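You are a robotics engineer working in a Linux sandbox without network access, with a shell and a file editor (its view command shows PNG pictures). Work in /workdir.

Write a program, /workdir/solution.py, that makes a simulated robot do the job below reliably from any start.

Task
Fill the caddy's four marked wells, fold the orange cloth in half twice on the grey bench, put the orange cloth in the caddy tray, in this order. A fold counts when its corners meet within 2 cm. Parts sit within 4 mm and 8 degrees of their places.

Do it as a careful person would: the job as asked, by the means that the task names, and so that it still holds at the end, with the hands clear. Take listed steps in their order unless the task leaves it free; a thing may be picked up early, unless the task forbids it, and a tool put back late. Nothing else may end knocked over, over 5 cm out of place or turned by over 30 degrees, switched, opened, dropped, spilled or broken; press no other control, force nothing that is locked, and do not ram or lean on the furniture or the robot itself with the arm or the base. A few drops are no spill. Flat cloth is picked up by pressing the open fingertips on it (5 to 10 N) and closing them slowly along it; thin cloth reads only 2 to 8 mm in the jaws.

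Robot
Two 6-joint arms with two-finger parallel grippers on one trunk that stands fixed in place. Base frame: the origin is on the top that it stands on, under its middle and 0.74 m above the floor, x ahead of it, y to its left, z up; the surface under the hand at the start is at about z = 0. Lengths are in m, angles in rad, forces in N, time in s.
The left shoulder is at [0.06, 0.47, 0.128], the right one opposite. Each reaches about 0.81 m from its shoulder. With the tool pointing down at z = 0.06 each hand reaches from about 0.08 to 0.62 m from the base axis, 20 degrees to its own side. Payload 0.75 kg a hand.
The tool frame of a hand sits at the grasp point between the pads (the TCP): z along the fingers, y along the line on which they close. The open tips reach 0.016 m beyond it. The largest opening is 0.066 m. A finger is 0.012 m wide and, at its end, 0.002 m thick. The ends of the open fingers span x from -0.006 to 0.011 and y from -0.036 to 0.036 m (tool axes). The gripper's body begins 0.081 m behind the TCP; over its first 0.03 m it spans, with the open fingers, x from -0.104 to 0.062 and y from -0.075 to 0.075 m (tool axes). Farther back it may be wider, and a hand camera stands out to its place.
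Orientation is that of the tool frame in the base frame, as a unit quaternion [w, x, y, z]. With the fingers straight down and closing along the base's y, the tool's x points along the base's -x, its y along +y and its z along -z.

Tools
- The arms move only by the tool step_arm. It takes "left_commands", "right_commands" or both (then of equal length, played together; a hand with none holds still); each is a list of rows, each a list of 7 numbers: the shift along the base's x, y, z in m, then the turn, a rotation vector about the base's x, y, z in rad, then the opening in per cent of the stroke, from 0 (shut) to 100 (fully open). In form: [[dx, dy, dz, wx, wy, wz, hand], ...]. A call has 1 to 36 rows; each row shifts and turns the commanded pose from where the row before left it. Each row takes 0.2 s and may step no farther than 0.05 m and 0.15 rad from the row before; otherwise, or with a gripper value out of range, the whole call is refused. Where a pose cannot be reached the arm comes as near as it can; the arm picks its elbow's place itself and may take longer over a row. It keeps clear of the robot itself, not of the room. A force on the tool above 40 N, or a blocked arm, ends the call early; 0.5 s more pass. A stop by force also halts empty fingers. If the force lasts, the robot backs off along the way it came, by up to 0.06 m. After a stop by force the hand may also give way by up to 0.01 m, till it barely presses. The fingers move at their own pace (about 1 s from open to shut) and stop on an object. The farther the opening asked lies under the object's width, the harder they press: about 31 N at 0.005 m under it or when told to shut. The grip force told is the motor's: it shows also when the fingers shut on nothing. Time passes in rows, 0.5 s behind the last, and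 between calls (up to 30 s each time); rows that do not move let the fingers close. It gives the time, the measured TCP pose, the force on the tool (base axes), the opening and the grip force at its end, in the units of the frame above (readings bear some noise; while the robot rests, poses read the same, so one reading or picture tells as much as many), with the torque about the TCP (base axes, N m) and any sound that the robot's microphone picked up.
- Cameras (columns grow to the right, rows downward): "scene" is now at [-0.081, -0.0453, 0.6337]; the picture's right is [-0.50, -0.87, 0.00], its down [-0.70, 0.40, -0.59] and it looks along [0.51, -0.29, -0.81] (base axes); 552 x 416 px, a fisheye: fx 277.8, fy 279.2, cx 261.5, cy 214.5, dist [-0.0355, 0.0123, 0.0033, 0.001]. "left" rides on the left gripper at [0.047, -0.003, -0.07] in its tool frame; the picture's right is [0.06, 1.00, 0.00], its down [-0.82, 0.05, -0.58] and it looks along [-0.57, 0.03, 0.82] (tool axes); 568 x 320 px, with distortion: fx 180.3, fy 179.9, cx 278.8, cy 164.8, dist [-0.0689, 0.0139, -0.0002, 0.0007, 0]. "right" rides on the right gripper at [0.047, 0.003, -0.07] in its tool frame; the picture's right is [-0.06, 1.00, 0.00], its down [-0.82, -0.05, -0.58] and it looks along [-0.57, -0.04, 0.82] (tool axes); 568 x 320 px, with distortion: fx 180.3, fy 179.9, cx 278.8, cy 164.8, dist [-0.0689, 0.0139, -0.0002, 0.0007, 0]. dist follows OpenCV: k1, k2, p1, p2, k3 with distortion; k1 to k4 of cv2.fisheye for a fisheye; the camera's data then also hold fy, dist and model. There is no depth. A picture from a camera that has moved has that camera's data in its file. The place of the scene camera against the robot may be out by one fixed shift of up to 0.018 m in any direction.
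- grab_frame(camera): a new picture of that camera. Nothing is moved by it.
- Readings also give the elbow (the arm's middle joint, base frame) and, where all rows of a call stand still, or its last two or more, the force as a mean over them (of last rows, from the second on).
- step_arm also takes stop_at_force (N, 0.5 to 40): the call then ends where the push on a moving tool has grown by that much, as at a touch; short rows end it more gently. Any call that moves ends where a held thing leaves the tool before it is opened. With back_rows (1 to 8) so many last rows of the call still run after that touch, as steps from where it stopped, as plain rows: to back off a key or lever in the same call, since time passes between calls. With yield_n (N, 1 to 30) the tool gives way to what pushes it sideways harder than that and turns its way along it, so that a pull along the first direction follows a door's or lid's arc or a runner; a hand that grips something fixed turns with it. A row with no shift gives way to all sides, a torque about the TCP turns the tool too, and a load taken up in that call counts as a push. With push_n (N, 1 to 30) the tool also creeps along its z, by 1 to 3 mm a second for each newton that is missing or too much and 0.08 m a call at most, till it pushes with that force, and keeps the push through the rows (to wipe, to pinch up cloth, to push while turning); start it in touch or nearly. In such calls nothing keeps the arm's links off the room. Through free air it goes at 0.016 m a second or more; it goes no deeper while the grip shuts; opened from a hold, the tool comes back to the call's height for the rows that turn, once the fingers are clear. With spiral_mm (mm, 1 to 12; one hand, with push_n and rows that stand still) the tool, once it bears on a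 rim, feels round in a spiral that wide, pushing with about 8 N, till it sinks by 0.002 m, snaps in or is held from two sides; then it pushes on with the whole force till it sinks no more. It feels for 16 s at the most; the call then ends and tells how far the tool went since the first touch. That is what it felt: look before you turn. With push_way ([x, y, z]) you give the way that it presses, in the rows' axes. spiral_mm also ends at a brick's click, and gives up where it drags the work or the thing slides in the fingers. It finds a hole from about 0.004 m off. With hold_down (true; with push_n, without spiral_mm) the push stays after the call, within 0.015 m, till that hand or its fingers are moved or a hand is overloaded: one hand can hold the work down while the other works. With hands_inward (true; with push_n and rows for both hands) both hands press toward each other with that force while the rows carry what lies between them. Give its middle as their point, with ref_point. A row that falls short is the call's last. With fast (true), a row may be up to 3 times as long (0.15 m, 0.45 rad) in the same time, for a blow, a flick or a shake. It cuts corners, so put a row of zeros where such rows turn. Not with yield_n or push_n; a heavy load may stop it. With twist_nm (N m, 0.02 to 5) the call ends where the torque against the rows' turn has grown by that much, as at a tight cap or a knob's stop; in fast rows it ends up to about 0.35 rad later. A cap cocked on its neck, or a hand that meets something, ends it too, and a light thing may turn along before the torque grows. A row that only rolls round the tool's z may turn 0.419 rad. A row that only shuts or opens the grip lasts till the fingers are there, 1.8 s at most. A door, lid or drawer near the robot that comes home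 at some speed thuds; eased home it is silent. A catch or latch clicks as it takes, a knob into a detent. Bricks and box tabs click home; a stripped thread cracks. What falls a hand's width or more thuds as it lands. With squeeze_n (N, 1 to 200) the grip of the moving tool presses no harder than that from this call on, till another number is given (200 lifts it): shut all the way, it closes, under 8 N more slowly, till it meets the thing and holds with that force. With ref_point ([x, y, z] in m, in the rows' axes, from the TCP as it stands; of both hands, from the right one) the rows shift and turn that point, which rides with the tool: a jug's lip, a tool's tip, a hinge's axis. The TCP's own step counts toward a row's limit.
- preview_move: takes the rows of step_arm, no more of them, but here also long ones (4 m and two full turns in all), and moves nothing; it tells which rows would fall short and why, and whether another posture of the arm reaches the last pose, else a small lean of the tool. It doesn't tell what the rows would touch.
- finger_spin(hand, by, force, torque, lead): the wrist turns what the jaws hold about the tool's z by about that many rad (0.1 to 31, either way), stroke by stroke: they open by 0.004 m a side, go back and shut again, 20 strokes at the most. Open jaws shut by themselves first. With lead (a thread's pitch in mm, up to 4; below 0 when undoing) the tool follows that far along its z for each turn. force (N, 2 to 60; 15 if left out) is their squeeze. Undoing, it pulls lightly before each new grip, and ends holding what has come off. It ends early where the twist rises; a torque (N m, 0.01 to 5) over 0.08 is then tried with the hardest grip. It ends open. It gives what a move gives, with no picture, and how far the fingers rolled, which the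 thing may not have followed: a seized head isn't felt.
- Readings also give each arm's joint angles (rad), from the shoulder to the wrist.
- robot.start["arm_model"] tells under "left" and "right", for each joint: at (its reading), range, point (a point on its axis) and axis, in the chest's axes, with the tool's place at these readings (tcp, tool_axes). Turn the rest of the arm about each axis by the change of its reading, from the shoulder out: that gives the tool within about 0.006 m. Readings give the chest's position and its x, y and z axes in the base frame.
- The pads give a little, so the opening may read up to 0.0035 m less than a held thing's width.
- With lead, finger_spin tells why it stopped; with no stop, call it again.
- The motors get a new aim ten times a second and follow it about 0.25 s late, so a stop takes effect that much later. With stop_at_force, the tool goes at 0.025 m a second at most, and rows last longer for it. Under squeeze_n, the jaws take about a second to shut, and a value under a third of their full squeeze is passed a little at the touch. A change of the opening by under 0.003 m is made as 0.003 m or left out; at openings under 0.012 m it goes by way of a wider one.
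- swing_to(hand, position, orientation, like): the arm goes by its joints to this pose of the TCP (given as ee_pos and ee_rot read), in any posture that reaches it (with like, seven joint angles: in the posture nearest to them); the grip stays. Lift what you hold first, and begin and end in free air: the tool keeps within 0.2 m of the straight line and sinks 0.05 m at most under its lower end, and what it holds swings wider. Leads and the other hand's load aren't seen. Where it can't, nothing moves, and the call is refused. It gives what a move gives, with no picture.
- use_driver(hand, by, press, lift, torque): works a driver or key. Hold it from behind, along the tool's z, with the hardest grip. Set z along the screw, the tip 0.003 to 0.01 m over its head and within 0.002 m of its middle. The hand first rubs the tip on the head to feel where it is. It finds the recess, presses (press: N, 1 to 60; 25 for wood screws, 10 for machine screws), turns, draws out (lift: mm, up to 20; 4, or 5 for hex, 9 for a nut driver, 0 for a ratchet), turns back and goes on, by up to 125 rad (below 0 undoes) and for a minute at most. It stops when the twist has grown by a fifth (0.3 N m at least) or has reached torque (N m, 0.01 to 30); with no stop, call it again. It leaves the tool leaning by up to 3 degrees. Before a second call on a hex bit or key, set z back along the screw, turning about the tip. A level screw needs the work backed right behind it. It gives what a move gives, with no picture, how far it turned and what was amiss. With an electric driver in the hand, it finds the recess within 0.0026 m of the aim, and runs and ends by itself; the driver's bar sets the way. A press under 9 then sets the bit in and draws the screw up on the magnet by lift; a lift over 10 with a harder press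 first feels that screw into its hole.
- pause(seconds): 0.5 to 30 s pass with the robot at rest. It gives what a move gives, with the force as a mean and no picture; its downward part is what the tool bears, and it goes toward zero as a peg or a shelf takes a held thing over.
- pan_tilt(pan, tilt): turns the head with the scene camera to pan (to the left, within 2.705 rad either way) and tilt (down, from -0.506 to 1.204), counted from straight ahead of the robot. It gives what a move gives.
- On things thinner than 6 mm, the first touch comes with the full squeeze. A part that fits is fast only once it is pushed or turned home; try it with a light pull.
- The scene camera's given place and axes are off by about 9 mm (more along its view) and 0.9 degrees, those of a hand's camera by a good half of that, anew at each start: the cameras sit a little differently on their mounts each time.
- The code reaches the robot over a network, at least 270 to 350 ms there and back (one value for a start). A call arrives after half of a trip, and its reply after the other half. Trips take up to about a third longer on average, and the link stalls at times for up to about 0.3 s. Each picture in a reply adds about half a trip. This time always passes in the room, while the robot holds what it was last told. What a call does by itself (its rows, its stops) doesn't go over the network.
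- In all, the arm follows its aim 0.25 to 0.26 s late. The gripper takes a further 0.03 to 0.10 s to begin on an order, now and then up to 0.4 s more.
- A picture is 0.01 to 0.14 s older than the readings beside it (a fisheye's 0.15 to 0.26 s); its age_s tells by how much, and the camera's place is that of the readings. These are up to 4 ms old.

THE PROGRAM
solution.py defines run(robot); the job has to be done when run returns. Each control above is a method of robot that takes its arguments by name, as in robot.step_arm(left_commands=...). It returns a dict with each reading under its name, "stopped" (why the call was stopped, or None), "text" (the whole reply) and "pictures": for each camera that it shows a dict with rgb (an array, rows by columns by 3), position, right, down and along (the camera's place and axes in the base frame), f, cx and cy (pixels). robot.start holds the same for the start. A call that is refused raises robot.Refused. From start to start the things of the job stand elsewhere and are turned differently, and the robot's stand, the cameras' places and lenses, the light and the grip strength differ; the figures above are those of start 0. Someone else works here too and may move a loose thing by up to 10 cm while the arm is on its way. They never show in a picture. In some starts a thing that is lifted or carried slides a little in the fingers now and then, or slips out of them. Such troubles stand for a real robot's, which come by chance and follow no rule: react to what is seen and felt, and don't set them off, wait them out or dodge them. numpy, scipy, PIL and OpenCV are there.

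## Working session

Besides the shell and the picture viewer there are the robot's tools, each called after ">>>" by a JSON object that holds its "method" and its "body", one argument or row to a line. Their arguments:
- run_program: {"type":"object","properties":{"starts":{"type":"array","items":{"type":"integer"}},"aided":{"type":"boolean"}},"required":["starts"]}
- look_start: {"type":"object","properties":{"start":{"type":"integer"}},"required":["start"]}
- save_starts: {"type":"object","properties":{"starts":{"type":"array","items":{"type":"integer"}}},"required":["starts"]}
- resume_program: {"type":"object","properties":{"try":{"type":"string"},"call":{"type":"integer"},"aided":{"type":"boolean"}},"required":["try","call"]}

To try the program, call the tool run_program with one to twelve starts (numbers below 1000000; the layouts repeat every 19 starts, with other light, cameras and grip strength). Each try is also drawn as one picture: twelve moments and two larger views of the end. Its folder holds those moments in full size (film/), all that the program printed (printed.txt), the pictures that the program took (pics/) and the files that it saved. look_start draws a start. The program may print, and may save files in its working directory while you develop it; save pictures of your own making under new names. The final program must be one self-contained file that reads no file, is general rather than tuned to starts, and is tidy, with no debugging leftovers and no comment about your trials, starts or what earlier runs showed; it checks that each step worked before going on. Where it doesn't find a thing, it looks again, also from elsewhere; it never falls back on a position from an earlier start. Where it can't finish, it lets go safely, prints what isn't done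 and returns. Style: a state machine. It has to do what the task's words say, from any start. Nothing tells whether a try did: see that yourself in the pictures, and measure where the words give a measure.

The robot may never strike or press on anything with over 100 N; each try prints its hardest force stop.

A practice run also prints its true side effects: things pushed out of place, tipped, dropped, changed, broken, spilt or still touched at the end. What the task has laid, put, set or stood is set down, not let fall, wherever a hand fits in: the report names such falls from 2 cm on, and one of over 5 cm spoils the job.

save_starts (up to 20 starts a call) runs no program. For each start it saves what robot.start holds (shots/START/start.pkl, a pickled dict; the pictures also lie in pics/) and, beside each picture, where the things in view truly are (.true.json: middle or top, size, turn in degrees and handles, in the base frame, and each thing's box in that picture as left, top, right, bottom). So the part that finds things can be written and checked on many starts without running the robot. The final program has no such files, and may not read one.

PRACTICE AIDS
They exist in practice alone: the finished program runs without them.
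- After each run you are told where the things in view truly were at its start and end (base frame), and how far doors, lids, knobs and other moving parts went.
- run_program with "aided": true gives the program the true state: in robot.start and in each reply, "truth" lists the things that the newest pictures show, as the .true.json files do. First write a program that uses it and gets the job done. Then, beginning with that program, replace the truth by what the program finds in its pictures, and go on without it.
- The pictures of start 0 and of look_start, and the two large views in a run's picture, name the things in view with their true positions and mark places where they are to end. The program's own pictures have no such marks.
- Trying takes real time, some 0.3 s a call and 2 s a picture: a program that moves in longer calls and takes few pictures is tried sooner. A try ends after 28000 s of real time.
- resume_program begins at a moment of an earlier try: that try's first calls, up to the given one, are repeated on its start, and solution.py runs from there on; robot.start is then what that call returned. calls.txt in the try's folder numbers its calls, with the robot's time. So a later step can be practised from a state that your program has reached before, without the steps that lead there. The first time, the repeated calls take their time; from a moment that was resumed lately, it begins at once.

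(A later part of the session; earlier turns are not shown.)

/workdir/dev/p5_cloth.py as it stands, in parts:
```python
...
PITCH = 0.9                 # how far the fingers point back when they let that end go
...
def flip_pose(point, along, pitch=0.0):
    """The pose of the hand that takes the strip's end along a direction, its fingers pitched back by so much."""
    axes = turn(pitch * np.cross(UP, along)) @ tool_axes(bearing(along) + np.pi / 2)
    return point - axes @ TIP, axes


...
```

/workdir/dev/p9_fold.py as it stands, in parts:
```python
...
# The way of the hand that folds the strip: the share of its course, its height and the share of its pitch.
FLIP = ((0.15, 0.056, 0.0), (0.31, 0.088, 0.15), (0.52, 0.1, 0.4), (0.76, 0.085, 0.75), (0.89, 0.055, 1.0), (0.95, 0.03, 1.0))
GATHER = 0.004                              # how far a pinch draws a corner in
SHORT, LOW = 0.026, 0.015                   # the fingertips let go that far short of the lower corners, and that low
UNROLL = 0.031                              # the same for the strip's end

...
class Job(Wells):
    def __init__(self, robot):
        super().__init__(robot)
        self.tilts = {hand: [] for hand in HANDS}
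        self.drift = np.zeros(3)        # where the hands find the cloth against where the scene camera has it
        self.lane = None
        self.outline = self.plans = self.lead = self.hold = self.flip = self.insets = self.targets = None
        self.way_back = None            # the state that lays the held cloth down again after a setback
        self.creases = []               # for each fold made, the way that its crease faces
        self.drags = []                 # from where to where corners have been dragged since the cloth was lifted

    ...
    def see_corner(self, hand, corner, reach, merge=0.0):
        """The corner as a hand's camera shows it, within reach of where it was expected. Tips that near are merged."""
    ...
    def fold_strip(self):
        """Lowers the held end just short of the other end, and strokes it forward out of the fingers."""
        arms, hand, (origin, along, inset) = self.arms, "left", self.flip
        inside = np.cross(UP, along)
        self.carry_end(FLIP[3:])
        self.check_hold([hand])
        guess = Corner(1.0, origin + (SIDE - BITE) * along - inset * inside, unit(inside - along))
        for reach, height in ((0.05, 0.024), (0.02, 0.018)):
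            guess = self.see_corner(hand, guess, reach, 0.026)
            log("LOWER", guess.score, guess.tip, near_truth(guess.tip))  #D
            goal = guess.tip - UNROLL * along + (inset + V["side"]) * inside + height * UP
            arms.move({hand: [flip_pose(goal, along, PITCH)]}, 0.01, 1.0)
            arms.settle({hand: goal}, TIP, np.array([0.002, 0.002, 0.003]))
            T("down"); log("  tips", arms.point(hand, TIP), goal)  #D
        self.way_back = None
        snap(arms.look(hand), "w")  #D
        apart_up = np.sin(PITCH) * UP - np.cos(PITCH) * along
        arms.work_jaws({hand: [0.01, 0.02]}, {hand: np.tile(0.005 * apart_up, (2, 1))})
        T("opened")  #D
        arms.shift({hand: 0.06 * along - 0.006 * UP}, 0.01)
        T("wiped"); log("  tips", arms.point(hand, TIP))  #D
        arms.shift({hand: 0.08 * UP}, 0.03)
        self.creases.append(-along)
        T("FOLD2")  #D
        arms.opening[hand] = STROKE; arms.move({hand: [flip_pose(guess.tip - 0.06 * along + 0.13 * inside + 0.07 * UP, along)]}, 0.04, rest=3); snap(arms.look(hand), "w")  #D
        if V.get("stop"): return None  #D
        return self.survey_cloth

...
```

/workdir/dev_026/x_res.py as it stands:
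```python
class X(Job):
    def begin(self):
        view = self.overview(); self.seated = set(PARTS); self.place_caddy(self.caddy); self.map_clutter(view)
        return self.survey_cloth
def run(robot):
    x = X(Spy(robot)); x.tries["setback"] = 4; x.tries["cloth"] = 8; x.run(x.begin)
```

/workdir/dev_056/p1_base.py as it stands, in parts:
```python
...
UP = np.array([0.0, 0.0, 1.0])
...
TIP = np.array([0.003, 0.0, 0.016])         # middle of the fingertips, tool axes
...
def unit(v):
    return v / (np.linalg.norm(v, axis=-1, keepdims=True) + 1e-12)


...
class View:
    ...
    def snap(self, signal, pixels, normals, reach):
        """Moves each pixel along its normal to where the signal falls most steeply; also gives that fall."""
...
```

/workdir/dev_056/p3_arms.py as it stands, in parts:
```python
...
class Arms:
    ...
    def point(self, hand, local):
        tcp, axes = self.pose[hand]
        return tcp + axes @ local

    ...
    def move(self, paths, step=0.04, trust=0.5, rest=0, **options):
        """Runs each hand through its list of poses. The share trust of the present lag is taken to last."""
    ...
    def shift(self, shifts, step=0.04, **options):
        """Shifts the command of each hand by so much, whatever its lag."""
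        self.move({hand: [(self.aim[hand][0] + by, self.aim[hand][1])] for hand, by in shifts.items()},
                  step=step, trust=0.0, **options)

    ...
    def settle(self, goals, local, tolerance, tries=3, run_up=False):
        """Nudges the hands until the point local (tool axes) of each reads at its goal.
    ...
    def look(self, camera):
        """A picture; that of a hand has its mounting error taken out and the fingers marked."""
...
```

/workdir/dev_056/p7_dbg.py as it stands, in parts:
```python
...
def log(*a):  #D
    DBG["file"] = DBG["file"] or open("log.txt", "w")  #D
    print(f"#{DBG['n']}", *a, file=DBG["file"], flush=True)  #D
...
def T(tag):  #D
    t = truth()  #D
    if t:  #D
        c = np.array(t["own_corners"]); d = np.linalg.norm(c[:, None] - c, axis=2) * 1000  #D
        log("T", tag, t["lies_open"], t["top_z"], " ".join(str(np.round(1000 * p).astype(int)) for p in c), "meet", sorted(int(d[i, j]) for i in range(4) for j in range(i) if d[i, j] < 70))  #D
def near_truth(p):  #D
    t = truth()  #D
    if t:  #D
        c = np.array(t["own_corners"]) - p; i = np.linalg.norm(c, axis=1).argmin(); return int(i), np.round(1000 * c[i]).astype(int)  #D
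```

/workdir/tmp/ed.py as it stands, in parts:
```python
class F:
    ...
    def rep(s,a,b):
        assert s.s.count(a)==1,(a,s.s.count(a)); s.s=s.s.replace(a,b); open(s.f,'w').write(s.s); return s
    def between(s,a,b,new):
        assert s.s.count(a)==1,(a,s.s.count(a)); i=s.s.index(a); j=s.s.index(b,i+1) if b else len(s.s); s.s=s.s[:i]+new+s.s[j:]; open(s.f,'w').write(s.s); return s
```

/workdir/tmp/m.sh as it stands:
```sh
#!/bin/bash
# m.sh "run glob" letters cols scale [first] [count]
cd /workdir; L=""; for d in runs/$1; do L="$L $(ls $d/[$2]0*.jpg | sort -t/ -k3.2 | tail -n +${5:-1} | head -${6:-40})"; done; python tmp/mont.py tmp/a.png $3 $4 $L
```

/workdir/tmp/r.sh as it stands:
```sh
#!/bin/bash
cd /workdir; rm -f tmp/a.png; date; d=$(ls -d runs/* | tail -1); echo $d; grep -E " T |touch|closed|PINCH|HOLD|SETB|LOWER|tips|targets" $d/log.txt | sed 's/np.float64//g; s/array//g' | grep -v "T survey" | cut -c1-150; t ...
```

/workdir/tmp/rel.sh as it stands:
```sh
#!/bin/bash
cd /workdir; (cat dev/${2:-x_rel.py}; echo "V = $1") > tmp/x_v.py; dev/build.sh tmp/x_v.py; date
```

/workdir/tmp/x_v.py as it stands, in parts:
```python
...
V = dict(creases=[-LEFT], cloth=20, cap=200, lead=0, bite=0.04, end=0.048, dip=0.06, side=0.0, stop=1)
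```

```bash
cd /workdir; cat dev/p2_vision.py
```

```text
# ---------------------------------------------------------------- the fingers

# Outline of a finger in tool axes, y counted from its pad: outer bend, tip corners, inner root.
FINGER = np.array([[22, 20.2, -39.3], [7.8, 1.2, 16.3], [7.8, 0.6, 16.3], [-1.6, 0.6, 16.3], [-20, 5.3, -46]]) / 1000
FINGER_ROOT = np.array([[19.5, 5.3, -39], [29, 5.6, -49], [29, 34, -52]]) / 1000


def finger_offset(view, tcp, axes, gap):
    """By how much (tool axes) the fingers appear shifted in a hand camera's picture: its mounting error."""
    points, normals = [], []
    for side in (-1, 1):
        corners = (FINGER + [0, gap / 2, 0]) * [1, side, 1]
        for a, b, away, far in ((1, 0, [1, side, 0], 0.7), (2, 3, [0, -side, 0], 0.85), (3, 4, [0, -side, 0], 0.4)):
            line = corners[a] + (corners[b] - corners[a]) * np.linspace(0.1 * far, far, 12)[:, None]
            points.append(tcp + line @ axes.T)
            normals.append(view.normals(points[-1], axes @ unit(corners[b] - corners[a]), axes @ away)[1])
    points, normals, light = np.vstack(points), np.vstack(normals), np.log(view.val + 0.15)
    best = np.zeros(3)
    for step, width in ((0.002, 2.5), (0.0005, 1.0)):
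        shifts = best + step * (np.indices((19, 19, 19)).reshape(3, -1).T - 9)
        pixels = view.project(points + (shifts @ axes.T)[:, None])
        contrast = view.sample(light, pixels + width * normals) - view.sample(light, pixels - width * normals)
        score = np.clip(contrast, -0.5, 0.9).mean(1)
        best = shifts[score.argmax()]
    return best, score.max()


def finger_cover(view, tcp, axes, gap):
    """The pixels of a hand camera's picture that its own fingers may cover."""
    cover = np.zeros((view.height, view.width), np.uint8)
    for side in (-1, 1):
        corners = (np.vstack([FINGER, FINGER_ROOT]) + [0, gap / 2, 0]) * [1, side, 1]
        pixels = view.project(tcp + corners @ axes.T)
        rim = view.width / 2 * (1 + side)
        outline = np.vstack([pixels, [[rim, pixels[0, 1]], [rim, view.height], [pixels[4, 0], view.height]]])
        cv2.fillConvexPoly(cover, np.int32(hull(outline)), 1)
    return cv2.dilate(cover, np.ones((7, 7), np.uint8)) > 0


# ---------------------------------------------------------------- the four parts

Pose = namedtuple("Pose", "foot axis")


def frame(axis):
    """Axes whose third one is the given one."""
    across = unit(np.cross(axis, np.eye(3)[np.abs(axis).argmin()]))
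    return np.c_[across, np.cross(axis, across), axis]


class Part:
    """A turned shape with bands of colour. A profile row holds a height and a radius in mm, and the colour above."""

    def __init__(self, name, well, grip, marks, profile):
        self.name, self.well, self.grip, self.marks = name, well, grip, marks
        self.z, self.r = (np.array([row[i] for row in profile]) / 1000 for i in (0, 1))
        self.colours = np.array([row[2] for row in profile])
        self.bands = np.r_[0, np.cumsum(self.colours[1:-1] != self.colours[:-2]), -1]
        self.height, self.radius = self.z[-1], self.r.max()
        self.width = 2 * np.interp(grip, self.z, self.r)

    def cast(self, pose, origin, rays):
        """The row of the profile that each ray meets, or -1 where it passes by."""
        axes = frame(pose.axis)
        o, d = (origin - pose.foot) @ axes, (rays @ axes)[:, None]
        slope = np.diff(self.r) / np.diff(self.z)
        radius = self.r[:-1] + slope * (o[2] - self.z[:-1])
        a = d[..., 0] ** 2 + d[..., 1] ** 2 - (slope * d[..., 2]) ** 2 + 1e-15
        b = o[0] * d[..., 0] + o[1] * d[..., 1] - slope * d[..., 2] * radius
        square = b * b - a * (o[0] ** 2 + o[1] ** 2 - radius ** 2)
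        far = (-b + np.array([-1, 1])[:, None, None] * np.sqrt(np.abs(square))) / a
        z = o[2] + far * d[..., 2]
        far = np.where((square > 0) & (far > 0) & (z >= self.z[:-1]) & (z <= self.z[1:]), far, np.inf).min(0)
        return np.where(np.isfinite(far.min(1)), far.argmin(1), -1)

    def cover(self, view, pose, margin=0.0):
        """The pixels that the part takes up in a picture."""
        points = np.vstack([(r + margin) * ring(16) + z * UP for z, r in zip(self.z, self.r)])
        pixels = view.project(pose.foot + points @ frame(pose.axis).T).clip(-2000, 2000)
        return cv2.fillConvexPoly(np.zeros((view.height, view.width), np.uint8), np.int32(hull(pixels)), 1) > 0

    def edges(self, view, pose):
        """Points (own axes) on the outline and between bands: pixels, normals, colours before and behind."""
        axes = frame(pose.axis)
        eye = (view.origin - pose.foot) @ axes
        points, tangents, away = [], [], []
        for z, r in zip(self.z[1:-1], self.r[1:-1]):
            around = ring(int(r * 1800) + 2)
            points.append(r * around + z * UP)
            tangents.append(np.cross(UP, around))
            away.append(around)
        for z0, z1, r0, r1 in zip(self.z, self.z[1:], self.r, self.r[1:]):
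            cosine = (r0 + (r1 - r0) / (z1 - z0) * (eye[2] - z0)) / np.hypot(eye[0], eye[1])
            along = np.arange(0.002, z1 - z0 - 0.001, 0.002)[:, None]
            for side in (-1, 1) if abs(cosine) < 1 else ():
                out = way(bearing(eye) + side * np.arccos(cosine))
                tangent = UP + out * (r1 - r0) / (z1 - z0)
                points.append(r0 * out + z0 * UP + along * tangent)
                tangents.append(np.tile(unit(tangent), (len(along), 1)))
                away.append(np.tile(out, (len(along), 1)))
        points, tangents, away = np.vstack(points), np.vstack(tangents), np.vstack(away)
        pixels, normals = view.normals(pose.foot + points @ axes.T, tangents @ axes.T, away @ axes.T)
        inner, outer = (self.colours[self.cast(pose, view.origin, view.rays(pixels + s * normals))]
                        for s in (-0.3, 0.3))
        keep = (inner != outer) & (inner != "") & view.inside(pixels, 3)
        return points[keep], pixels[keep], normals[keep], inner[keep], outer[keep]

    def template(self, view, pose):
        """Points across the line of sight through the part and round it, with the band that each should show."""
        middle = pose.foot + pose.axis * self.height / 2
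        grid = 0.003 * (np.indices((43, 43)).reshape(2, -1).T - 21)
        points = middle + grid @ frame(unit(middle - view.origin))[:, :2].T
        bands = self.bands[self.cast(pose, view.origin, unit(points - view.origin))]
        near = cv2.dilate(np.uint8(bands >= 0).reshape(43, 43), np.ones((5, 5), np.uint8)).ravel() > 0
        return points[near], bands[near]

    def slide(self, view, pose, half, step):
        """Shifts the part over the bench to where its colours fit the picture best; gives that fit (1 at best)."""
        points, bands = self.template(view, pose)
        count = 2 * int(half / step) + 1
        shifts = np.c_[step * (np.indices((count, count)).reshape(2, -1).T - count // 2), np.zeros(count ** 2)]

        def mean_of(image, band):
            chosen = points[bands == band]
            pixels = view.project(chosen[::len(chosen) // 45 + 1] + shifts[:, None])
            seen = view.sample(view.free, pixels)
            return (view.sample(image, pixels) * seen).sum(1) / np.maximum(seen.sum(1), 0.5 * pixels.shape[1])

        light = np.minimum(view.val * (1 - view.sat), 1.4)
        around = mean_of(np.maximum(light, 0.8), -1)
        score, total = np.zeros(len(shifts)), 1e-6
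        for band in range(self.bands.max() + 1):
            colour, size = self.colours[self.bands == band][0], (bands == band).sum()
            if size > 8:
                share = mean_of(view.mask(colour, 0.7), band)
                if colour == "white":
                    share *= 1 + np.clip(mean_of(light, band) - around, -0.2, 0.2)
                weight = np.sqrt(min(size, 60)) * (1.0 if colour in self.marks else 0.5)
                score, total = score + weight * np.log(share + 0.03), total + weight
        score = np.exp(score / total) * (1 - mean_of(np.any([view.mask(mark) for mark in self.marks], 0), -1))
        return score.max(), Pose(pose.foot + shifts[score.argmax()], pose.axis)

    def search(self, view, doubt, lying=False):
        """Tries every patch of the part's colour; gives the best fit, less doubt(place), and its pose."""
        band = self.colours[:-1] == self.marks[0]
        along = np.average((self.z[1:] + self.z[:-1])[band] / 2, weights=np.diff(self.z)[band])
        _, _, stats, middles = cv2.connectedComponentsWithStats(np.uint8(view.mask(self.marks[0]) & view.free))
        best = (0.0, None)
        for area, middle in zip(stats[1:, cv2.CC_STAT_AREA], middles[1:]):
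            spot = view.on_plane(middle, self.radius if lying else along)[0]
            pixel = np.linalg.norm(spot - view.origin) / view.focal[0]
            if area * pixel ** 2 > 8e-5 and 0 < spot[0] < WALL_X and doubt(spot) < 1:
                poses = [Pose(spot - along * axis, axis) for axis in (ring(24) if lying else [UP])]
                _, rough = max((self.slide(view, pose, 0.032, 0.004) for pose in poses), key=first)
                score, pose = self.slide(view, rough, 0.006, 0.001)
                best = max(best, (score - doubt(spot), pose), key=first)
        return best

    def match(self, view, pose, reach):
        points, pixels, normals, inner, outer = self.edges(view, pose)
        if len(points) == 0:
            return points, pixels, normals, np.zeros(0, bool)
        found, fall = view.snap(view.rgb, pixels, normals, reach)
        good = fall > 0.07
        for colour in set(self.colours) - {""}:
            before, behind = (view.holds(view.mask(colour, 0.5), found + s * normals) for s in (-2.5, 2.5))
            good &= np.where(inner == colour, before, True) & np.where(outer == colour, behind, True)
        free = view.holds(view.free, pixels) & view.holds(view.free, found)
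        return points[free], found[free], normals[free], good[free]

    def agreement(self, view, pose):
        """The share of the part's edges that the picture shows where the pose has them."""
        points, found, _, good = self.match(view, pose, 2)
        misses = np.linalg.norm(view.project(pose.foot + points @ frame(pose.axis).T) - found, axis=1)
        return (good & (misses < 1.0)).sum() / max(len(good), 40)

    def fit(self, view, pose, prior):
        """Fits the edges, with prior(pose) as further residuals; gives the share that agree, and the pose."""
        for reach in (8, 5, 3, 2):
            points, found, normals, good = self.match(view, pose, reach)
            if good.sum() < 20:
                return 0.0, pose
            axes, middle = frame(pose.axis), pose.foot + pose.axis * self.height / 2
            arms, found, normals = (points[good] - UP * self.height / 2) @ axes.T, found[good], normals[good]

            def moved(x):
                tilt = turn(axes[:, :2] @ x[3:])
                axis = tilt @ axes[:, 2]
                return Pose(middle + x[:3] - axis * self.height / 2, axis), middle + x[:3] + arms @ tilt.T

            def misses(x):
                return ((view.project(moved(x)[1]) - found) * normals).sum(1)

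            pose = moved(robust_fit(misses, lambda x: prior(moved(x)[0]), 5, reach))[0]
        return self.agreement(view, pose), pose


def robust_fit(misses, prior, count, reach):
    """A few Gauss-Newton steps on pixel misses that may hold outliers, and on residuals that hold none."""
    x = np.zeros(count)
    for scale in (reach, reach / 2, reach / 4, reach / 5):
        weights = 0.4 / np.sqrt(1 + (misses(x) / max(scale, 0.5)) ** 2)
        rows = np.array([np.r_[weights * misses(x + dx), prior(x + dx)]
                         for dx in np.vstack([np.zeros(count), 1e-5 * np.eye(count)])])
        x = x - np.linalg.lstsq((rows[1:] - rows[0]).T / 1e-5, rows[0], rcond=None)[0]
    return x


PARTS = (
    Part("spray bottle", 0, 0.055, ("blue",), [
        (-0.1, 0, "blue"), (0, 15.1, "blue"), (1.5, 16.6, "blue"), (31.8, 16.6, "white"), (58.4, 16.6, "blue"),
        (65.3, 16.6, "blue"), (74.5, 10.2, "white"), (85.8, 10.2, "white"), (85.9, 6.7, "white"),
        (99.9, 6.7, "white"), (100, 0, "")]),
    Part("lens brush", 1, 0.051, ("brown", "black"), [
        (-0.1, 0, "black"), (0, 9.2, "black"), (1.5, 10.7, "black"), (53.5, 10.7, "black"), (54.3, 9.2, "white"),
        (67.8, 9.2, "white"), (67.9, 8.2, "brown"), (89.5, 11.5, "brown"), (95.7, 6.5, "brown"), (95.8, 0, "")]),
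    Part("swab tube", 2, 0.052, ("green",), [
        (-0.1, 0, "white"), (0, 12.4, "white"), (1.5, 13.6, "white"), (66.9, 13.6, "green"), (67, 14.2, "green"),
        (79.6, 14.2, "green"), (80.5, 13.2, "green"), (80.6, 0, "")]),
    Part("air duster", 3, 0.060, ("red",), [
        (-0.1, 0, "red"), (0, 16.7, "red"), (1.5, 18.2, "red"), (35.6, 18.2, "white"), (66.1, 18.2, "red"),
        (78, 18.2, "red"), (86.6, 10.7, "black"), (89.5, 10.7, "black"), (89.6, 5.8, "black"),
        (99.9, 5.8, "black"), (100, 0, "")]),
)


# ---------------------------------------------------------------- the caddy

class Caddy:
    """The caddy's pose. Its x runs along the wells, its y from the tray to the wells; the origin is on the bench."""

    HALF_X, HALF_Y, BLOCK_Y, TOP, WALL, FLOOR = 0.1, 0.1225, 0.0675, 0.028, 0.021, 0.004
    WELLS = np.array([[x, 0.0984, 0.028] for x in (-0.0742, -0.0252, 0.0209, 0.0731)])
    RADII = (0.0179, 0.0124, 0.0150, 0.0194)
    TRAY = np.array([0.0, -0.0275, 0.004])

    def __init__(self, origin, axes):
        self.origin, self.axes, self.yaw = origin, axes, bearing(axes[:, 0])

    def at(self, local):
        return self.origin + np.asarray(local) @ self.axes.T

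    def local(self, points):
        return (points - self.origin) @ self.axes

    def seat(self, part):
        """The pose of a part that stands in its well."""
        return Pose(self.at(level(self.WELLS[part.well], self.FLOOR)), self.axes[:, 2])

    def mouth(self, view, part):
        """The pixels that show the inside of a part's well."""
        pixels = view.project(self.at(self.WELLS[part.well] + (self.RADII[part.well] + 0.003) * ring(16)))
        cover = np.zeros((view.height, view.width), np.uint8)
        return cv2.fillConvexPoly(cover, np.int32(hull(pixels.clip(-2000, 2000))), 1) > 0

    def outline(self, z=0.0, margin=0.0):
        return self.at([[x * (self.HALF_X + margin), y * (self.HALF_Y + margin), z]
                        for x, y in ((-1, -1), (1, -1), (1, 1), (-1, 1))])

    @classmethod
    def search(cls, view, middle, yaws, spread):
        """Matches the teal outline and the dark wells from above; gives the fit (1 at best) and the caddy."""
        teal = view.mask("teal") & view.free
        if teal.sum() < 300:
            return 0.0, None
        wide, tight = Plan(middle, 0.18 + spread, 0.003, cls.TOP), Plan(middle, 0.18, 0.003, cls.TOP)
        body = wide.lay(view, 1.0 * teal - (view.mask("white") & view.free))
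        dark = wide.lay(view, teal & (view.val < 0.6 * np.percentile(view.val[teal], 70)))
        best = (0.0, None)
        for yaw in yaws:
            guess = cls(level(middle), turn(yaw * UP))
            corners = np.vstack([guess.outline(), guess.outline(cls.TOP)])
            shape = tight.fill(hull(view.origin + (corners - view.origin) * (
                (cls.TOP - view.origin[2]) / (corners[:, 2:] - view.origin[2]))))
            wells = sum(tight.fill(guess.at(c + r * ring(20))) for c, r in zip(cls.WELLS, cls.RADII))
            score = (cv2.matchTemplate(body, np.float32(shape), cv2.TM_CCORR)
                     + 3 * cv2.matchTemplate(dark, np.float32(wells - 0.05 * shape), cv2.TM_CCORR))
            _, top, _, cell = cv2.minMaxLoc(score / (shape.sum() + 3 * wells.sum()))
            if top > best[0]:
                best = (top, cls(level(wide.place(np.array(cell) + tight.size // 2)), guess.axes))
        return best

    def edges(self, eye):
        """Points on the top edges (own axes), the way that leads off each, and what is seen beyond it."""
        around = ring(36)
        points = [c + r * around for c, r in zip(self.WELLS, self.RADII)]
        away, beyond = [-around] * 4, ["well"] * 4 * len(around)
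        x, y, block = self.HALF_X, self.HALF_Y, self.BLOCK_Y
        sides = [([-x, y], [x, y], self.TOP, 40), ([x, -y - 0.001], [-x, -y - 0.001], self.WALL, 14),
                 ([-x, block], [-x, y], self.TOP, 12), ([x, y], [x, block], self.TOP, 12),
                 ([-x, -y], [-x, 0.05], self.WALL, 14), ([x, 0.05], [x, -y], self.WALL, 14)]
        for a, b, z, count in sides:
            a, b = level(a, z), level(b, z)
            out = np.cross(UP, unit(b - a))
            if (eye - a) @ out < 0 or z == self.TOP:
                points.append(a + (b - a) * np.linspace(0.06, 0.94, count)[:, None])
                away.append(np.tile(out, (count, 1)))
                beyond += ["bench" if (eye - a) @ out < 0 else "side"] * count
        return np.vstack(points), np.vstack(away), np.array(beyond)

    def match(self, view, reach):
        points, away, beyond = self.edges(self.local(view.origin))
        pixels, normals = view.normals(self.at(points), np.cross(UP, away) @ self.axes.T, away @ self.axes.T)
        teal, found, good = view.mask("teal", 0.7), pixels.copy(), np.zeros(len(points), bool)
        for kind, signal, least, behind, step in (("well", view.rgb[..., 1], 0.05, view.val < 0.6, 1.0),
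                                                  ("bench", -view.rgb[..., 0], 0.1, view.mask("white"), 4.0),
                                                  ("side", view.rgb, 0.05, teal, 2.5)):
            these = beyond == kind
            if these.any():
                found[these], fall = view.snap(signal, pixels[these], normals[these], reach)
                good[these] = (fall > least) & view.holds(behind, found[these] + step * normals[these])
        good &= view.holds(teal, found - 2.5 * normals) & view.inside(pixels, 3)
        good &= view.holds(view.free, pixels) & view.holds(view.free, found + normals)
        return points[good], found[good], normals[good]

    def fit(self, view, well, leeway):
        """Fits the edges, the given well being off by about leeway; gives the number that agree, and the caddy."""
        caddy, pivot = self, self.WELLS[well]
        for reach in (10, 7, 5, 3, 2) if leeway > 0.003 else (5, 3, 2):
            points, found, normals = caddy.match(view, reach)
            if len(points) < 8:
                return 0, self

            def moved(x):
                axes = turn(x[3:]) @ caddy.axes
                return Caddy(caddy.at(pivot) + x[:3] - axes @ pivot, axes)

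            def misses(x):
                return ((view.project(moved(x).at(points)) - found) * normals).sum(1)

            def prior(x):
                other = moved(x)
                return np.r_[other.at(pivot) - self.at(pivot), 0.2 * turn_between(self.axes, other.axes)] / leeway

            shift = robust_fit(misses, prior, 6, reach)
            agree, caddy = (np.abs(misses(shift)) < 0.8).sum(), moved(shift)
        return agree, caddy
```

```bash
cd /workdir; cat dev/p4_parts.py; cat dev/x_res.py; sed -n 222,238p dev/p9_fold.py; ls shots | head -30; cat tmp/q.py
```

```text
# ---------------------------------------------------------------- planning a part's move

Move = namedtuple("Move", "cost part hand pick place goal")
PAD = np.array([0.003, 0.0, 0.0])           # middle of the pads, tool axes


def grasp_at(part, pose, axes):
    """The TCP that has the pads on a part; on a lying one the tips stay off the bench."""
    tcp = pose.foot + part.grip * pose.axis - axes @ PAD
    return tcp + UP * max(0.0, 0.021 - tcp[2])


def grasp_cost(hand, part, pose, axes, obstacles):
    """Lower for more room round the hand and a more natural posture; infinite where it cannot be done."""
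    tcp = grasp_at(part, pose, axes)
    if not (reachable(hand, tcp, axes) and reachable(hand, tcp + 0.1 * UP, axes)):
        return np.inf
    points = tcp + hand_points(part.width + 0.02) @ axes.T
    room = min(clearance(points, obstacles), 0.01 + points[:, 2].min())
    if room < 0.003:
        return np.inf
    strain = 0 if reachable(hand, tcp, axes, 0.555) else 0.5
    return max(0.0, 0.025 - room) ** 2 / 1e-4 + 0.4 * spin_of(hand, (tcp, axes)) ** 2 + strain


def best_grasp(hand, part, pose, lean, obstacles):
    """The cheapest tool axes that hold the part as they would hold a standing one with that lean."""
    if pose.axis[2] > 0.7:
        options = [tool_axes(outward(hand, pose.foot) + spin, lean) for spin in np.arange(-2.4, 2.5, 0.2)]
    else:
        options = [tool_axes(bearing(pose.axis), lean - np.pi / 2)]
    near = obstacles[np.linalg.norm(obstacles[:, :2] - pose.foot[:2], axis=1) < 0.22 + obstacles[:, 2]]
    near = np.vstack([near, POLE])
    return min(((grasp_cost(hand, part, pose, axes, near), axes) for axes in options), key=first)


def plan_move(part, pose, goals, hands, leans, obstacles):
    """The cheapest way to take a part from its pose to one of the goals."""
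    best = Move(np.inf, part, None, None, None, None)
    for hand in hands:
        for lean in leans:
            cost, pick = best_grasp(hand, part, pose, lean, obstacles)
            cost += 3 * (lean - leans[0]) ** 2
            for goal in goals:
                if cost < best.cost:
                    more, place = best_grasp(hand, part, goal, lean, obstacles)
                    if cost + more < best.cost:
                        best = Move(cost + more, part, hand, pick, place, goal)
    return best


def footprint(part, pose):
    """The part as obstacles."""
    spots = pose.foot + pose.axis * np.linspace(0, part.height, 5)[:, None]
    return np.c_[spots[:, :2], np.full(5, part.radius), spots[:, 2] + part.radius * (1 - pose.axis[2])]


def free_spots(obstacles, caddy, wish, count):
    """Places on the bare bench with room round them, near the place wished for and apart from one another."""
    spots = np.array([[x, y, 0.0] for x in np.arange(0.16, 0.6, 0.02) for y in np.arange(-0.34, 0.36, 0.02)])
    spots = spots[(np.abs(caddy.local(spots)[:, :2]) > [Caddy.HALF_X, Caddy.HALF_Y]).any(1)]
    room = (np.linalg.norm(spots[:, None, :2] - obstacles[:, :2], axis=2) - obstacles[:, 2]).min(1)
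    chosen = []
    for index in np.argsort(np.linalg.norm(spots - wish, axis=1) - 6 * np.minimum(room, 0.07)):
        if room[index] > 0.03 and all(np.linalg.norm(spots[index] - spot) > 0.06 for spot in chosen):
            chosen.append(spots[index])
    return chosen[:count]

class X(Job):
    def begin(self):
        self.park(); self.arms.head(0.0, 1.0); self.arms.look("scene")
        c, t = np.array(truth("teal caddy")["centre"]), np.array(truth("caddy tray")["top"])
        self.caddy = Caddy(level(c), turn((bearing(c - t) - np.pi / 2) * UP)); self.seated = set(PARTS)
        self.creases = V.get("creases", []); self.tries["cloth"] = V.get("cloth", 7); self.tries["setback"] = V.get("setbacks", 8)
        return self.survey_cloth
def run(robot):
    x = X(Spy(robot)); x.run(x.begin)
        return self.drag_cloth

    def judge_strip(self):
        """The strip is folded toward the robot, with the first crease on the right."""
        sides, obstacles = self.outline.sides(), self.obstacles()
        end = max(sides, key=lambda side: side.out @ np.cross(UP, self.creases[0]))
        along = unit(sides[[side is end for side in sides].index(True) - 2].middle - end.middle)
        self.lead = Lead(end._replace(out=-along), None, AHEAD, SIDE)
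        log("ENDCOST", flip_cost(end.middle, along, obstacles), end.middle, along)  #D
        if along[0] < -0.85 and flip_cost(end.middle, along, obstacles) < 3:
            return self.lift_strip
        goals = np.array([[x, self.lane + y, 0.0] for y in (0.03, 0.06, 0.09) for x in np.arange(0.4, 0.6, 0.01)])
        costs = np.minimum([flip_cost(goal, -AHEAD, obstacles) for goal in goals], 10).reshape(3, -1)
        self.lead = self.lead._replace(goal=goals[gaussian_filter1d(costs, 2.0, mode="constant", cval=10).argmin()])
        return self.turn_strip

    def judge_square(self):
0
1
10
11
12
13
14
15
16
17
18
19
2
3
4
5
6
7
8
9
import sys,re,glob
pre=sys.argv[1]; starts=sys.argv[2:] or sorted(int(d.split('start')[-1]) for d in glob.glob(f'/workdir/runs/{pre}_start*'))
for s in starts:
    out=[]
    for l in open(f'/workdir/runs/{pre}_start{s}/log.txt'):
        l=re.sub(r'np\.float64|array','',l.strip()); l=re.sub(r'\s+',' ',l); n,_,r=l.partition(' ')
        if r.startswith('AREA'): out.append(f'{n} A{r.split()[1]}')
        elif r.startswith('DRAG'): out.append('drag'+('F' if '[0.62' in r[-25:] else 'N'))
        elif r.startswith('SETBACK'): out.append(f'{n}!!'+r[8:58])
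        elif r.startswith('PINCH'): out.append(f'{n} PINCH'+r.split()[1])
        elif r.startswith('BARE'): out.append('bare'+r.split()[1][:4])
        elif r.startswith('LOWER'): out.append('low'+r.split()[1]+'/'+','.join(re.findall(r'\(\((\d\.\d+)\)',r)))
        elif r.startswith('TURN'): out.append('turn'+r.split()[1]+r.split()[2][0])
        elif r.startswith('CARRY'): out.append(f'{n} CARRY')
        elif re.match('T (FOLD|END)',r): out.append(f'{n} **'+r.split()[1]+r.split('meet')[1].replace(' ',''))
        elif r.startswith('== STATE spread'): out.append('spread')
        elif r.startswith('T survey') and 'meet []' not in r and len(out)>1 and out[-2][:4]=='turn': out.append(r.split('meet')[1].replace(' ',''))
    print(f'--{s}:',' '.join(out))
```

```bash
cd /workdir; cat > tmp/e.py <<'EOF'
exec(open('/workdir/tmp/ed.py').read())
f=F('p9')
f.between('''        for reach, height in ((0.05, 0.024), (0.02, 0.018)):''','''        self.way_back = None
        snap(arms.look(hand), "w")  #D
        apart_up''','''        for reach, height in ((0.05, 0.042), (0.02, 0.042), (None, 0.018)):
            if reach:
                guess = self.see_corner(hand, guess, reach, 0.026)
                log("LOWER", guess.score, guess.tip, near_truth(guess.tip))  #D
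            goal = guess.tip - UNROLL * along + (inset + V["side"]) * inside + height * UP
            arms.move({hand: [flip_pose(goal, along, PITCH)]}, 0.01, 1.0)
            arms.settle({hand: goal}, TIP, np.array([0.002, 0.002, 0.003]))
            T("down"); log("  tips", arms.point(hand, TIP), goal)  #D
''')
f.rep('''FLIP = ((0.15, 0.056, 0.0), (0.31, 0.088, 0.15), (0.52, 0.1, 0.4), (0.76, 0.085, 0.75), (0.89, 0.055, 1.0), (0.95, 0.03, 1.0))''','''FLIP = ((0.15, 0.056, 0.0), (0.31, 0.088, 0.15), (0.52, 0.1, 0.4), (0.76, 0.085, 0.75), (0.92, 0.055, 1.0))''')
f.rep("UNROLL = 0.031 ","UNROLL = 0.028 ")
EOF
cat tmp/ed.py; python tmp/e.py; grep -n "way_back = None" -A3 dev/p9_fold.py | sed -n 1,30p; tmp/rel.sh "dict(creases=[-LEFT], cloth=20, cap=200, lead=0, bite=0.04, end=0.048, dip=0.06, side=0.0, stop=1)" x_res.py
```

```text
class F:
    def __init__(s,n): s.f='/workdir/dev/'+[x for x in __import__('os').listdir('/workdir/dev') if x.startswith(n) and x.endswith('.py')][0]; s.s=open(s.f).read()
    def rep(s,a,b):
        assert s.s.count(a)==1,(a,s.s.count(a)); s.s=s.s.replace(a,b); open(s.f,'w').write(s.s); return s
    def between(s,a,b,new):
        assert s.s.count(a)==1,(a,s.s.count(a)); i=s.s.index(a); j=s.s.index(b,i+1) if b else len(s.s); s.s=s.s[:i]+new+s.s[j:]; open(s.f,'w').write(s.s); return s
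33:        self.way_back = None            # the state that lays the held cloth down again after a setback
34-        self.creases = []               # for each fold made, the way that its crease faces
35-        self.drags = []                 # from where to where corners have been dragged since the cloth was lifted
36-
--
195:        self.way_back = None
196-        self.arms.work_jaws({hand: np.linspace(0.01, JAWS, 6) for hand in outs},
197-                            {hand: np.tile(JAWS / 12 * out, (6, 1)) for hand, out in outs.items()})
198-        T("opened")  #D
--
398:        self.way_back = None
399-        snap(arms.look(hand), "w")  #D
400-        apart_up = np.sin(PITCH) * UP - np.cos(PITCH) * along
401-        arms.work_jaws({hand: [0.01, 0.02]}, {hand: np.tile(0.005 * apart_up, (2, 1))})
2052 solution.py
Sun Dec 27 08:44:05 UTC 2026
```

>>> {"method": "resume_program", "body": {
  "try": "031_start7",
  "call": 251,
  "aided": true
}}

```text
start 7: the program ran to its end; ended at 524 s after 32 calls; force stops 0; side effects: none; picture: runs/061_start7/film.png
truly, at the start (base frame, m): teal caddy middle [0.529, -0.148, 0.014], turned 85.0 degrees; small spray bottle middle [0.457, 0.096, 0.05], turned 63.0 degrees; lens brush middle [0.273, -0.11, 0.048], turned 42.0 degrees; swab tube middle [0.235, -0.026, 0.04], turned -132.0 degrees; air duster can middle [0.123, -0.139, 0.05], turned 26.0 degrees; orange cloth middle [0.307, 0.12, 0.019], its own corners [[0.244, 0.206, 0.03], [0.286, 0.12, 0.001], [0.255, 0.084, 0.006], [0.375, 0.183, 0.001]], 26% lying open; grey bench top [0.341, -0.025, 0.0], turned -90.0 degrees; caddy tray top [0.557, -0.151, 0.004], turned 85.0 degrees; white panel meter middle [0.326, -0.36, 0.021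], turned -90.0 degrees; black panel meter middle [0.246, -0.36, 0.021], turned -90.0 degrees; grey panel meter middle [0.406, -0.36, 0.021], turned -90.0 degrees; yellow patch lead middle [0.326, 0.434, 0.003]; purple patch lead middle [0.238, 0.434, 0.003]; black pointer knob middle [0.298, -0.438, 0.01], turned -90.0 degrees; red mushroom head middle [0.364, -0.438, 0.013], turned -90.0 degrees; blue pointer knob middle [0.237, -0.438, 0.01], turned -90.0 degrees
truly, at the end (base frame, m): teal caddy middle [0.528, -0.149, 0.014], turned 84.0 degrees; small spray bottle middle [0.423, -0.214, 0.054], turned 43.0 degrees; lens brush middle [0.428, -0.163, 0.052], turned 48.0 degrees; swab tube middle [0.433, -0.117, 0.044], turned -123.0 degrees; air duster can middle [0.437, -0.067, 0.054], turned 7.0 degrees; orange cloth middle [0.318, 0.147, 0.005], its own corners [[0.255, 0.206, 0.002], [0.256, 0.207, 0.001], [0.264, 0.212, 0.028], [0.249, 0.213, 0.004]], 27% lying open; grey bench top [0.341, -0.025, 0.0], turned -90.0 degrees; caddy tray top [0.556, -0.151, 0.004], turned 84.0 degrees; blue pointer knob middle [0.237, -0.438, 0.01], turned -90.0 degrees; black pointer knob middle [0.298, -0.438, 0.01], turned -90.0 degrees; black panel meter middle [0.246, -0.36, 0.021], turned -90.0 degrees; red mushroom head middle [0.364, -0.438, 0.013], turned -90.0 degrees; white panel meter middle [0.326, -0.36, 0.021], turned -90.0 degrees; grey panel meter middle [0.406, -0.36, 0.021], turned -90.0 degrees; yellow stop collar middle [0.441, -0.443, 0.005], turned -90.0 degrees; yellow patch lead middle [0.326, 0.434, 0.003]
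```

```bash
cd /workdir; tmp/r.sh hw
```

```text
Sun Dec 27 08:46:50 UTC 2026
runs/061_start7
#11 T before 0.49 0.018 [252 206   3] [251 205   1] [526 214   6] [520 213  11] meet [2, 7]
#13 touch left [-0.   0.8 -1.4]
#14 closed left [  1.4 -22.4  -0.9] 0.0027
#14 T pinched 0.47 0.03 [257 207   3] [256 207   1] [520 205   1] [512 209  30] meet [2, 30]
#14 PINCH Flip(origin=([0.4997, 0.1711, 0.    ]), along=([-0.9993, -0.0361,  0.    ]), inset=(0.03866352766037674)) 0.027067377928619872
#15 T up 0.3 0.114 [257 207   3] [256 207   1] [400 202  99] [365 209 112] meet [2, 37]
#15 HOLD left 0.0027 33.4 (2, ([18, 37,  7]))
#17 HOLD left 0.0027 32.7 (2, ([14, 43, 18]))
#18 LOWER 0.9582795950760773 [0.2513 0.1952 0.    ] (1, ([ 5, 12,  1]))
#19 T down 0.24 0.059 [257 207   3] [256 207   1] [294 200  59] [258 204  47] meet [2, 38, 44, 46, 67, 69]
#19   tips [0.2792 0.1576 0.0406] [0.2807 0.1576 0.042 ]
#20 LOWER 0.9406896702606193 [0.2495 0.1961 0.    ] (1, ([ 7, 11,  1]))
#24 T down 0.25 0.059 [257 207   3] [256 207   1] [292 203  59] [256 207  44] meet [2, 39, 41, 43, 66, 68]
#24   tips [0.278  0.1608 0.0398] [0.2789 0.1585 0.042 ]
#26 T down 0.25 0.041 [255 205   2] [256 207   1] [293 201  36] [254 201  20] meet [2, 18, 20, 42, 51, 51]
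#26   tips [0.28   0.1581 0.0184] [0.2789 0.1585 0.018 ]
#28 T opened 0.26 0.038 [255 205   2] [256 207   1] [285 211  37] [254 211  16] meet [2, 15, 15, 37, 46, 46]
#29 T wiped 0.27 0.028 [255 206   2] [256 207   1] [264 212  28] [249 213   4] meet [1, 9, 9, 28, 28, 28]
#29   tips [0.2254 0.1567 0.017 ]
#30 T FOLD2 0.27 0.028 [255 206   2] [256 207   1] [264 212  28] [249 213   4] meet [1, 9, 9, 28, 28, 28]
```

View /workdir/tmp/a.png

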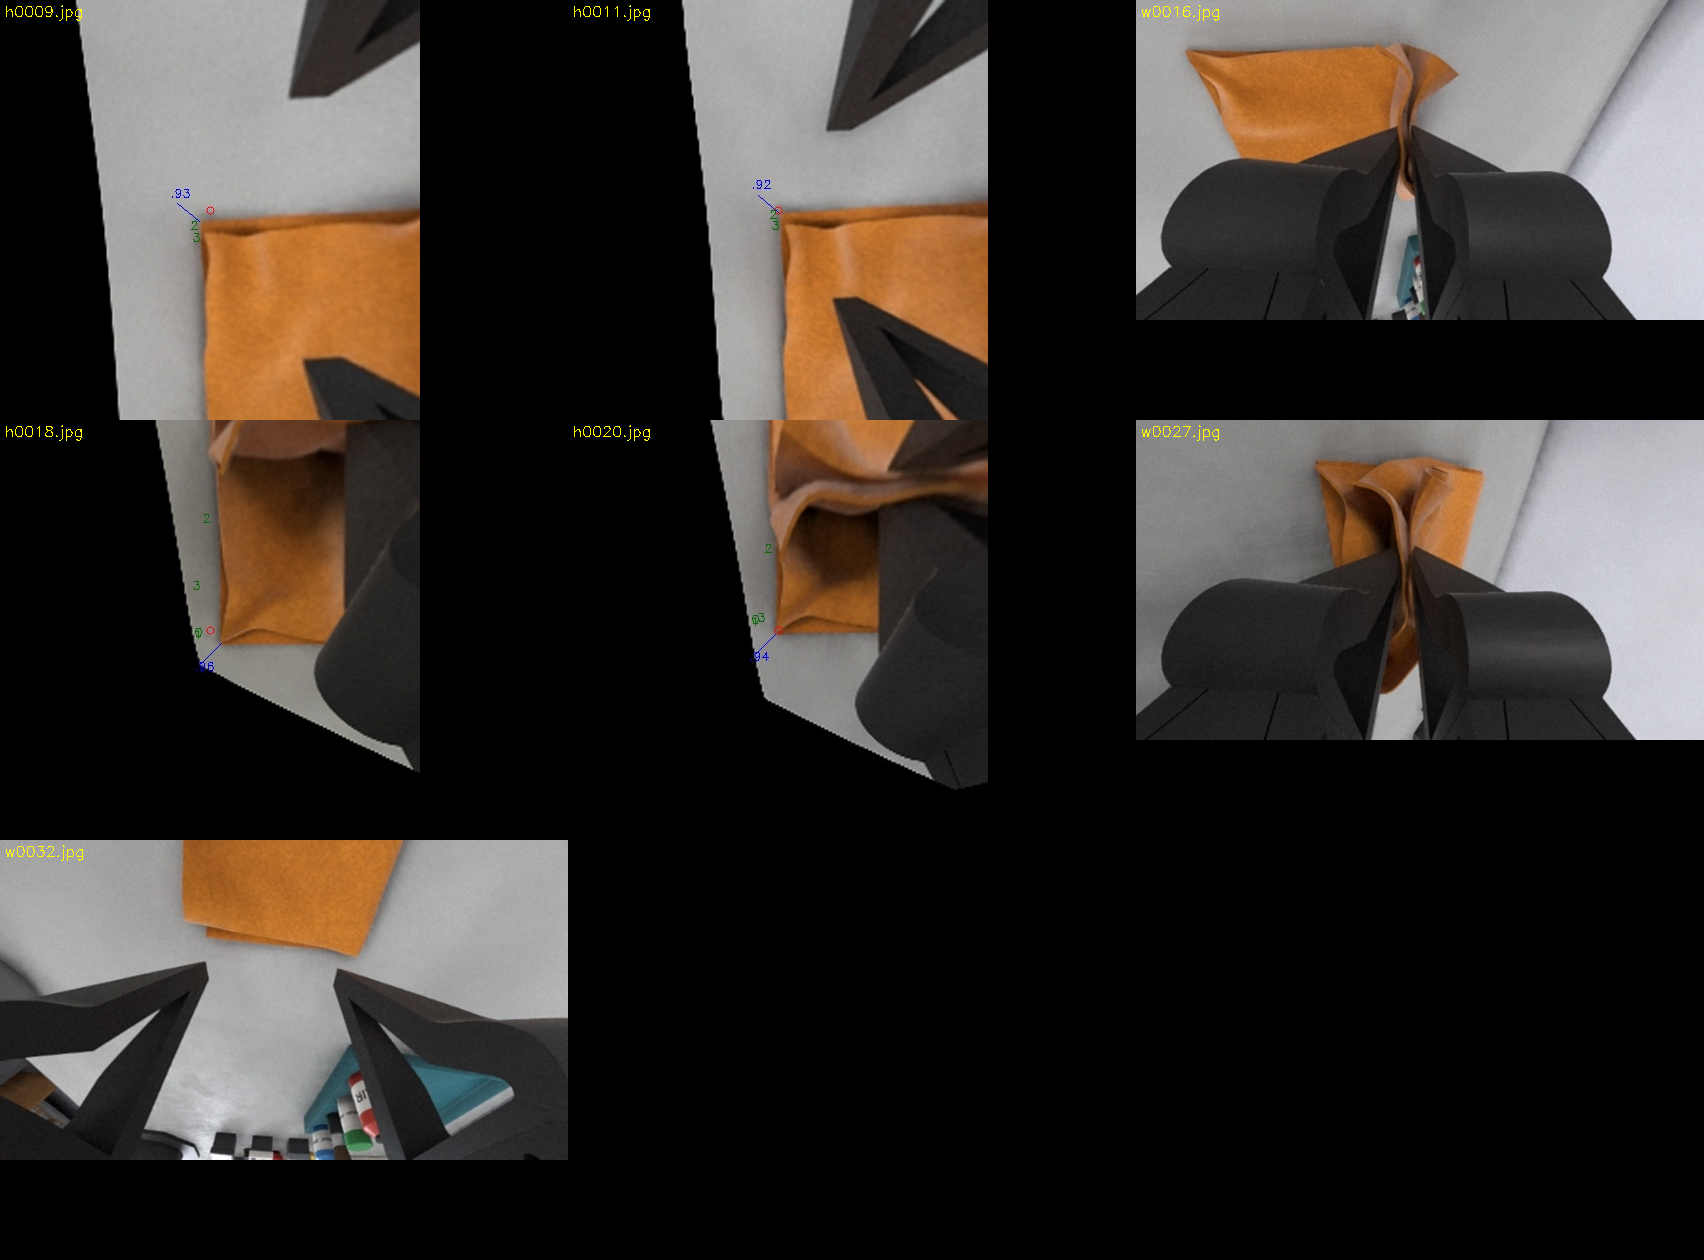

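```bash
cd /workdir; cat > tmp/e.py <<'EOF'
exec(open('/workdir/tmp/ed.py').read())
f=F('p9')
f.between('''        arms.shift({hand: 0.08 * UP}, 0.03)
        self.creases.append(-along)''','''        T("FOLD2")''','''        arms.shift({hand: 0.045 * UP}, 0.03)
        arms.opening[hand] = 0.004
        diagonal = unit(along - inside)
        spot = guess.tip - 0.045 * diagonal + V["low"] * UP
        arms.move({hand: [flip_pose(spot + 0.04 * UP, along, PITCH), flip_pose(spot, along, PITCH)]}, 0.02, 1.0)
        arms.settle({hand: spot}, TIP, np.array([0.004, 0.004, 0.002]))
        T("smooth"); log("  tips", arms.point(hand, TIP), spot)  #D
        for _ in range(3):
            arms.shift({hand: 0.02 * diagonal}, 0.01)
            T("smooth"); log("  tips", arms.point(hand, TIP), spot)  #D
        arms.shift({hand: 0.08 * UP}, 0.03)
        self.creases.append(-along)
''')
EOF
python tmp/e.py;  tmp/rel.sh "dict(creases=[-LEFT], cloth=20, cap=200, lead=0, bite=0.04, end=0.048, dip=0.06, side=0.0, stop=1, low=0.008)" x_res.py
```

```text
2062 solution.py
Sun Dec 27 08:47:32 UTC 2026
```

>>> {"method": "resume_program", "body": {
  "try": "031_start7",
  "call": 251,
  "aided": true
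}}

```text
start 7: the program ran to its end; ended at 532 s after 38 calls; force stops 0; side effects: none; picture: runs/062_start7/film.png
truly, at the start (base frame, m): teal caddy middle [0.529, -0.148, 0.014], turned 85.0 degrees; small spray bottle middle [0.457, 0.096, 0.05], turned 63.0 degrees; lens brush middle [0.273, -0.11, 0.048], turned 42.0 degrees; swab tube middle [0.235, -0.026, 0.04], turned -132.0 degrees; air duster can middle [0.123, -0.139, 0.05], turned 26.0 degrees; orange cloth middle [0.307, 0.12, 0.019], its own corners [[0.244, 0.206, 0.03], [0.286, 0.12, 0.001], [0.255, 0.084, 0.006], [0.375, 0.183, 0.001]], 26% lying open; grey bench top [0.341, -0.025, 0.0], turned -90.0 degrees; caddy tray top [0.557, -0.151, 0.004], turned 85.0 degrees; white panel meter middle [0.326, -0.36, 0.021], turned -90.0 degrees; black panel meter middle [0.246, -0.36, 0.021], turned -90.0 degrees; grey panel meter middle [0.406, -0.36, 0.021], turned -90.0 degrees; yellow patch lead middle [0.326, 0.434, 0.003]; purple patch lead middle [0.238, 0.434, 0.003]; black pointer knob middle [0.298, -0.438, 0.01], turned -90.0 degrees; red mushroom head middle [0.364, -0.438, 0.013], turned -90.0 degrees; blue pointer knob middle [0.237, -0.438, 0.01], turned -90.0 degrees
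truly, at the end (base frame, m): teal caddy middle [0.528, -0.149, 0.014], turned 84.0 degrees; small spray bottle middle [0.423, -0.214, 0.054], turned 43.0 degrees; lens brush middle [0.428, -0.163, 0.052], turned 48.0 degrees; swab tube middle [0.433, -0.117, 0.044], turned -123.0 degrees; air duster can middle [0.437, -0.067, 0.054], turned 7.0 degrees; orange cloth middle [0.275, 0.186, 0.006], its own corners [[0.206, 0.243, 0.002], [0.209, 0.244, 0.001], [0.207, 0.239, 0.011], [0.199, 0.239, 0.01]], 26% lying open; grey bench top [0.341, -0.025, 0.0], turned -90.0 degrees; caddy tray top [0.556, -0.151, 0.004], turned 84.0 degrees; blue pointer knob middle [0.237, -0.438, 0.01], turned -90.0 degrees; black pointer knob middle [0.298, -0.438, 0.01], turned -90.0 degrees; black panel meter middle [0.246, -0.36, 0.021], turned -90.0 degrees; red mushroom head middle [0.364, -0.438, 0.013], turned -90.0 degrees; white panel meter middle [0.326, -0.36, 0.021], turned -90.0 degrees; grey panel meter middle [0.406, -0.36, 0.021], turned -90.0 degrees; yellow stop collar middle [0.441, -0.443, 0.005], turned -90.0 degrees; yellow patch lead middle [0.326, 0.434, 0.003]
```

```bash
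cd /workdir; tmp/r.sh w | tail -16
```

```text
#24 T down 0.24 0.055 [247 204   2] [248 205   1] [261 180  54] [250 181  47] meet [1, 13, 50, 51, 58, 60]
#24   tips [0.2713 0.1545 0.0412] [0.2713 0.1548 0.042 ]
#26 T down 0.24 0.032 [246 203   2] [248 205   1] [262 181  31] [251 181  23] meet [2, 13, 30, 32, 39, 40]
#26   tips [0.2717 0.1547 0.0186] [0.2713 0.1548 0.018 ]
#28 T opened 0.25 0.032 [246 203   2] [249 205   1] [257 189  23] [247 187  19] meet [3, 10, 23, 25, 27, 28]
#29 T wiped 0.25 0.029 [246 204   2] [248 205   1] [248 194  23] [241 189  16] meet [2, 11, 21, 23, 23, 24]
#29   tips [0.2177 0.1547 0.0167]
#32 T smooth 0.26 0.025 [246 204   2] [249 205   1] [248 199  13] [240 197  13] meet [3, 8, 12, 13, 14, 16]
#32   tips [0.2742 0.1621 0.008 ] [0.2748 0.1632 0.008 ]
#33 T smooth 0.26 0.025 [236 215   2] [238 216   1] [237 211  12] [229 209  11] meet [2, 8, 10, 12, 12, 15]
#33   tips [0.2628 0.1742 0.0053] [0.2748 0.1632 0.008 ]
#34 T smooth 0.26 0.025 [221 228   2] [224 229   1] [223 224  12] [215 222  11] meet [3, 8, 10, 12, 12, 15]
#34   tips [0.2481 0.1873 0.0051] [0.2748 0.1632 0.008 ]
#35 T smooth 0.26 0.025 [206 242   2] [209 243   1] [208 238  12] [200 237  11] meet [3, 8, 10, 11, 12, 14]
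#35   tips [0.2331 0.2017 0.005 ] [0.2748 0.1632 0.008 ]
#36 T FOLD2 0.26 0.025 [206 243   2] [209 244   1] [207 239  11] [199 239  10] meet [3, 8, 9, 11, 11, 14]
```

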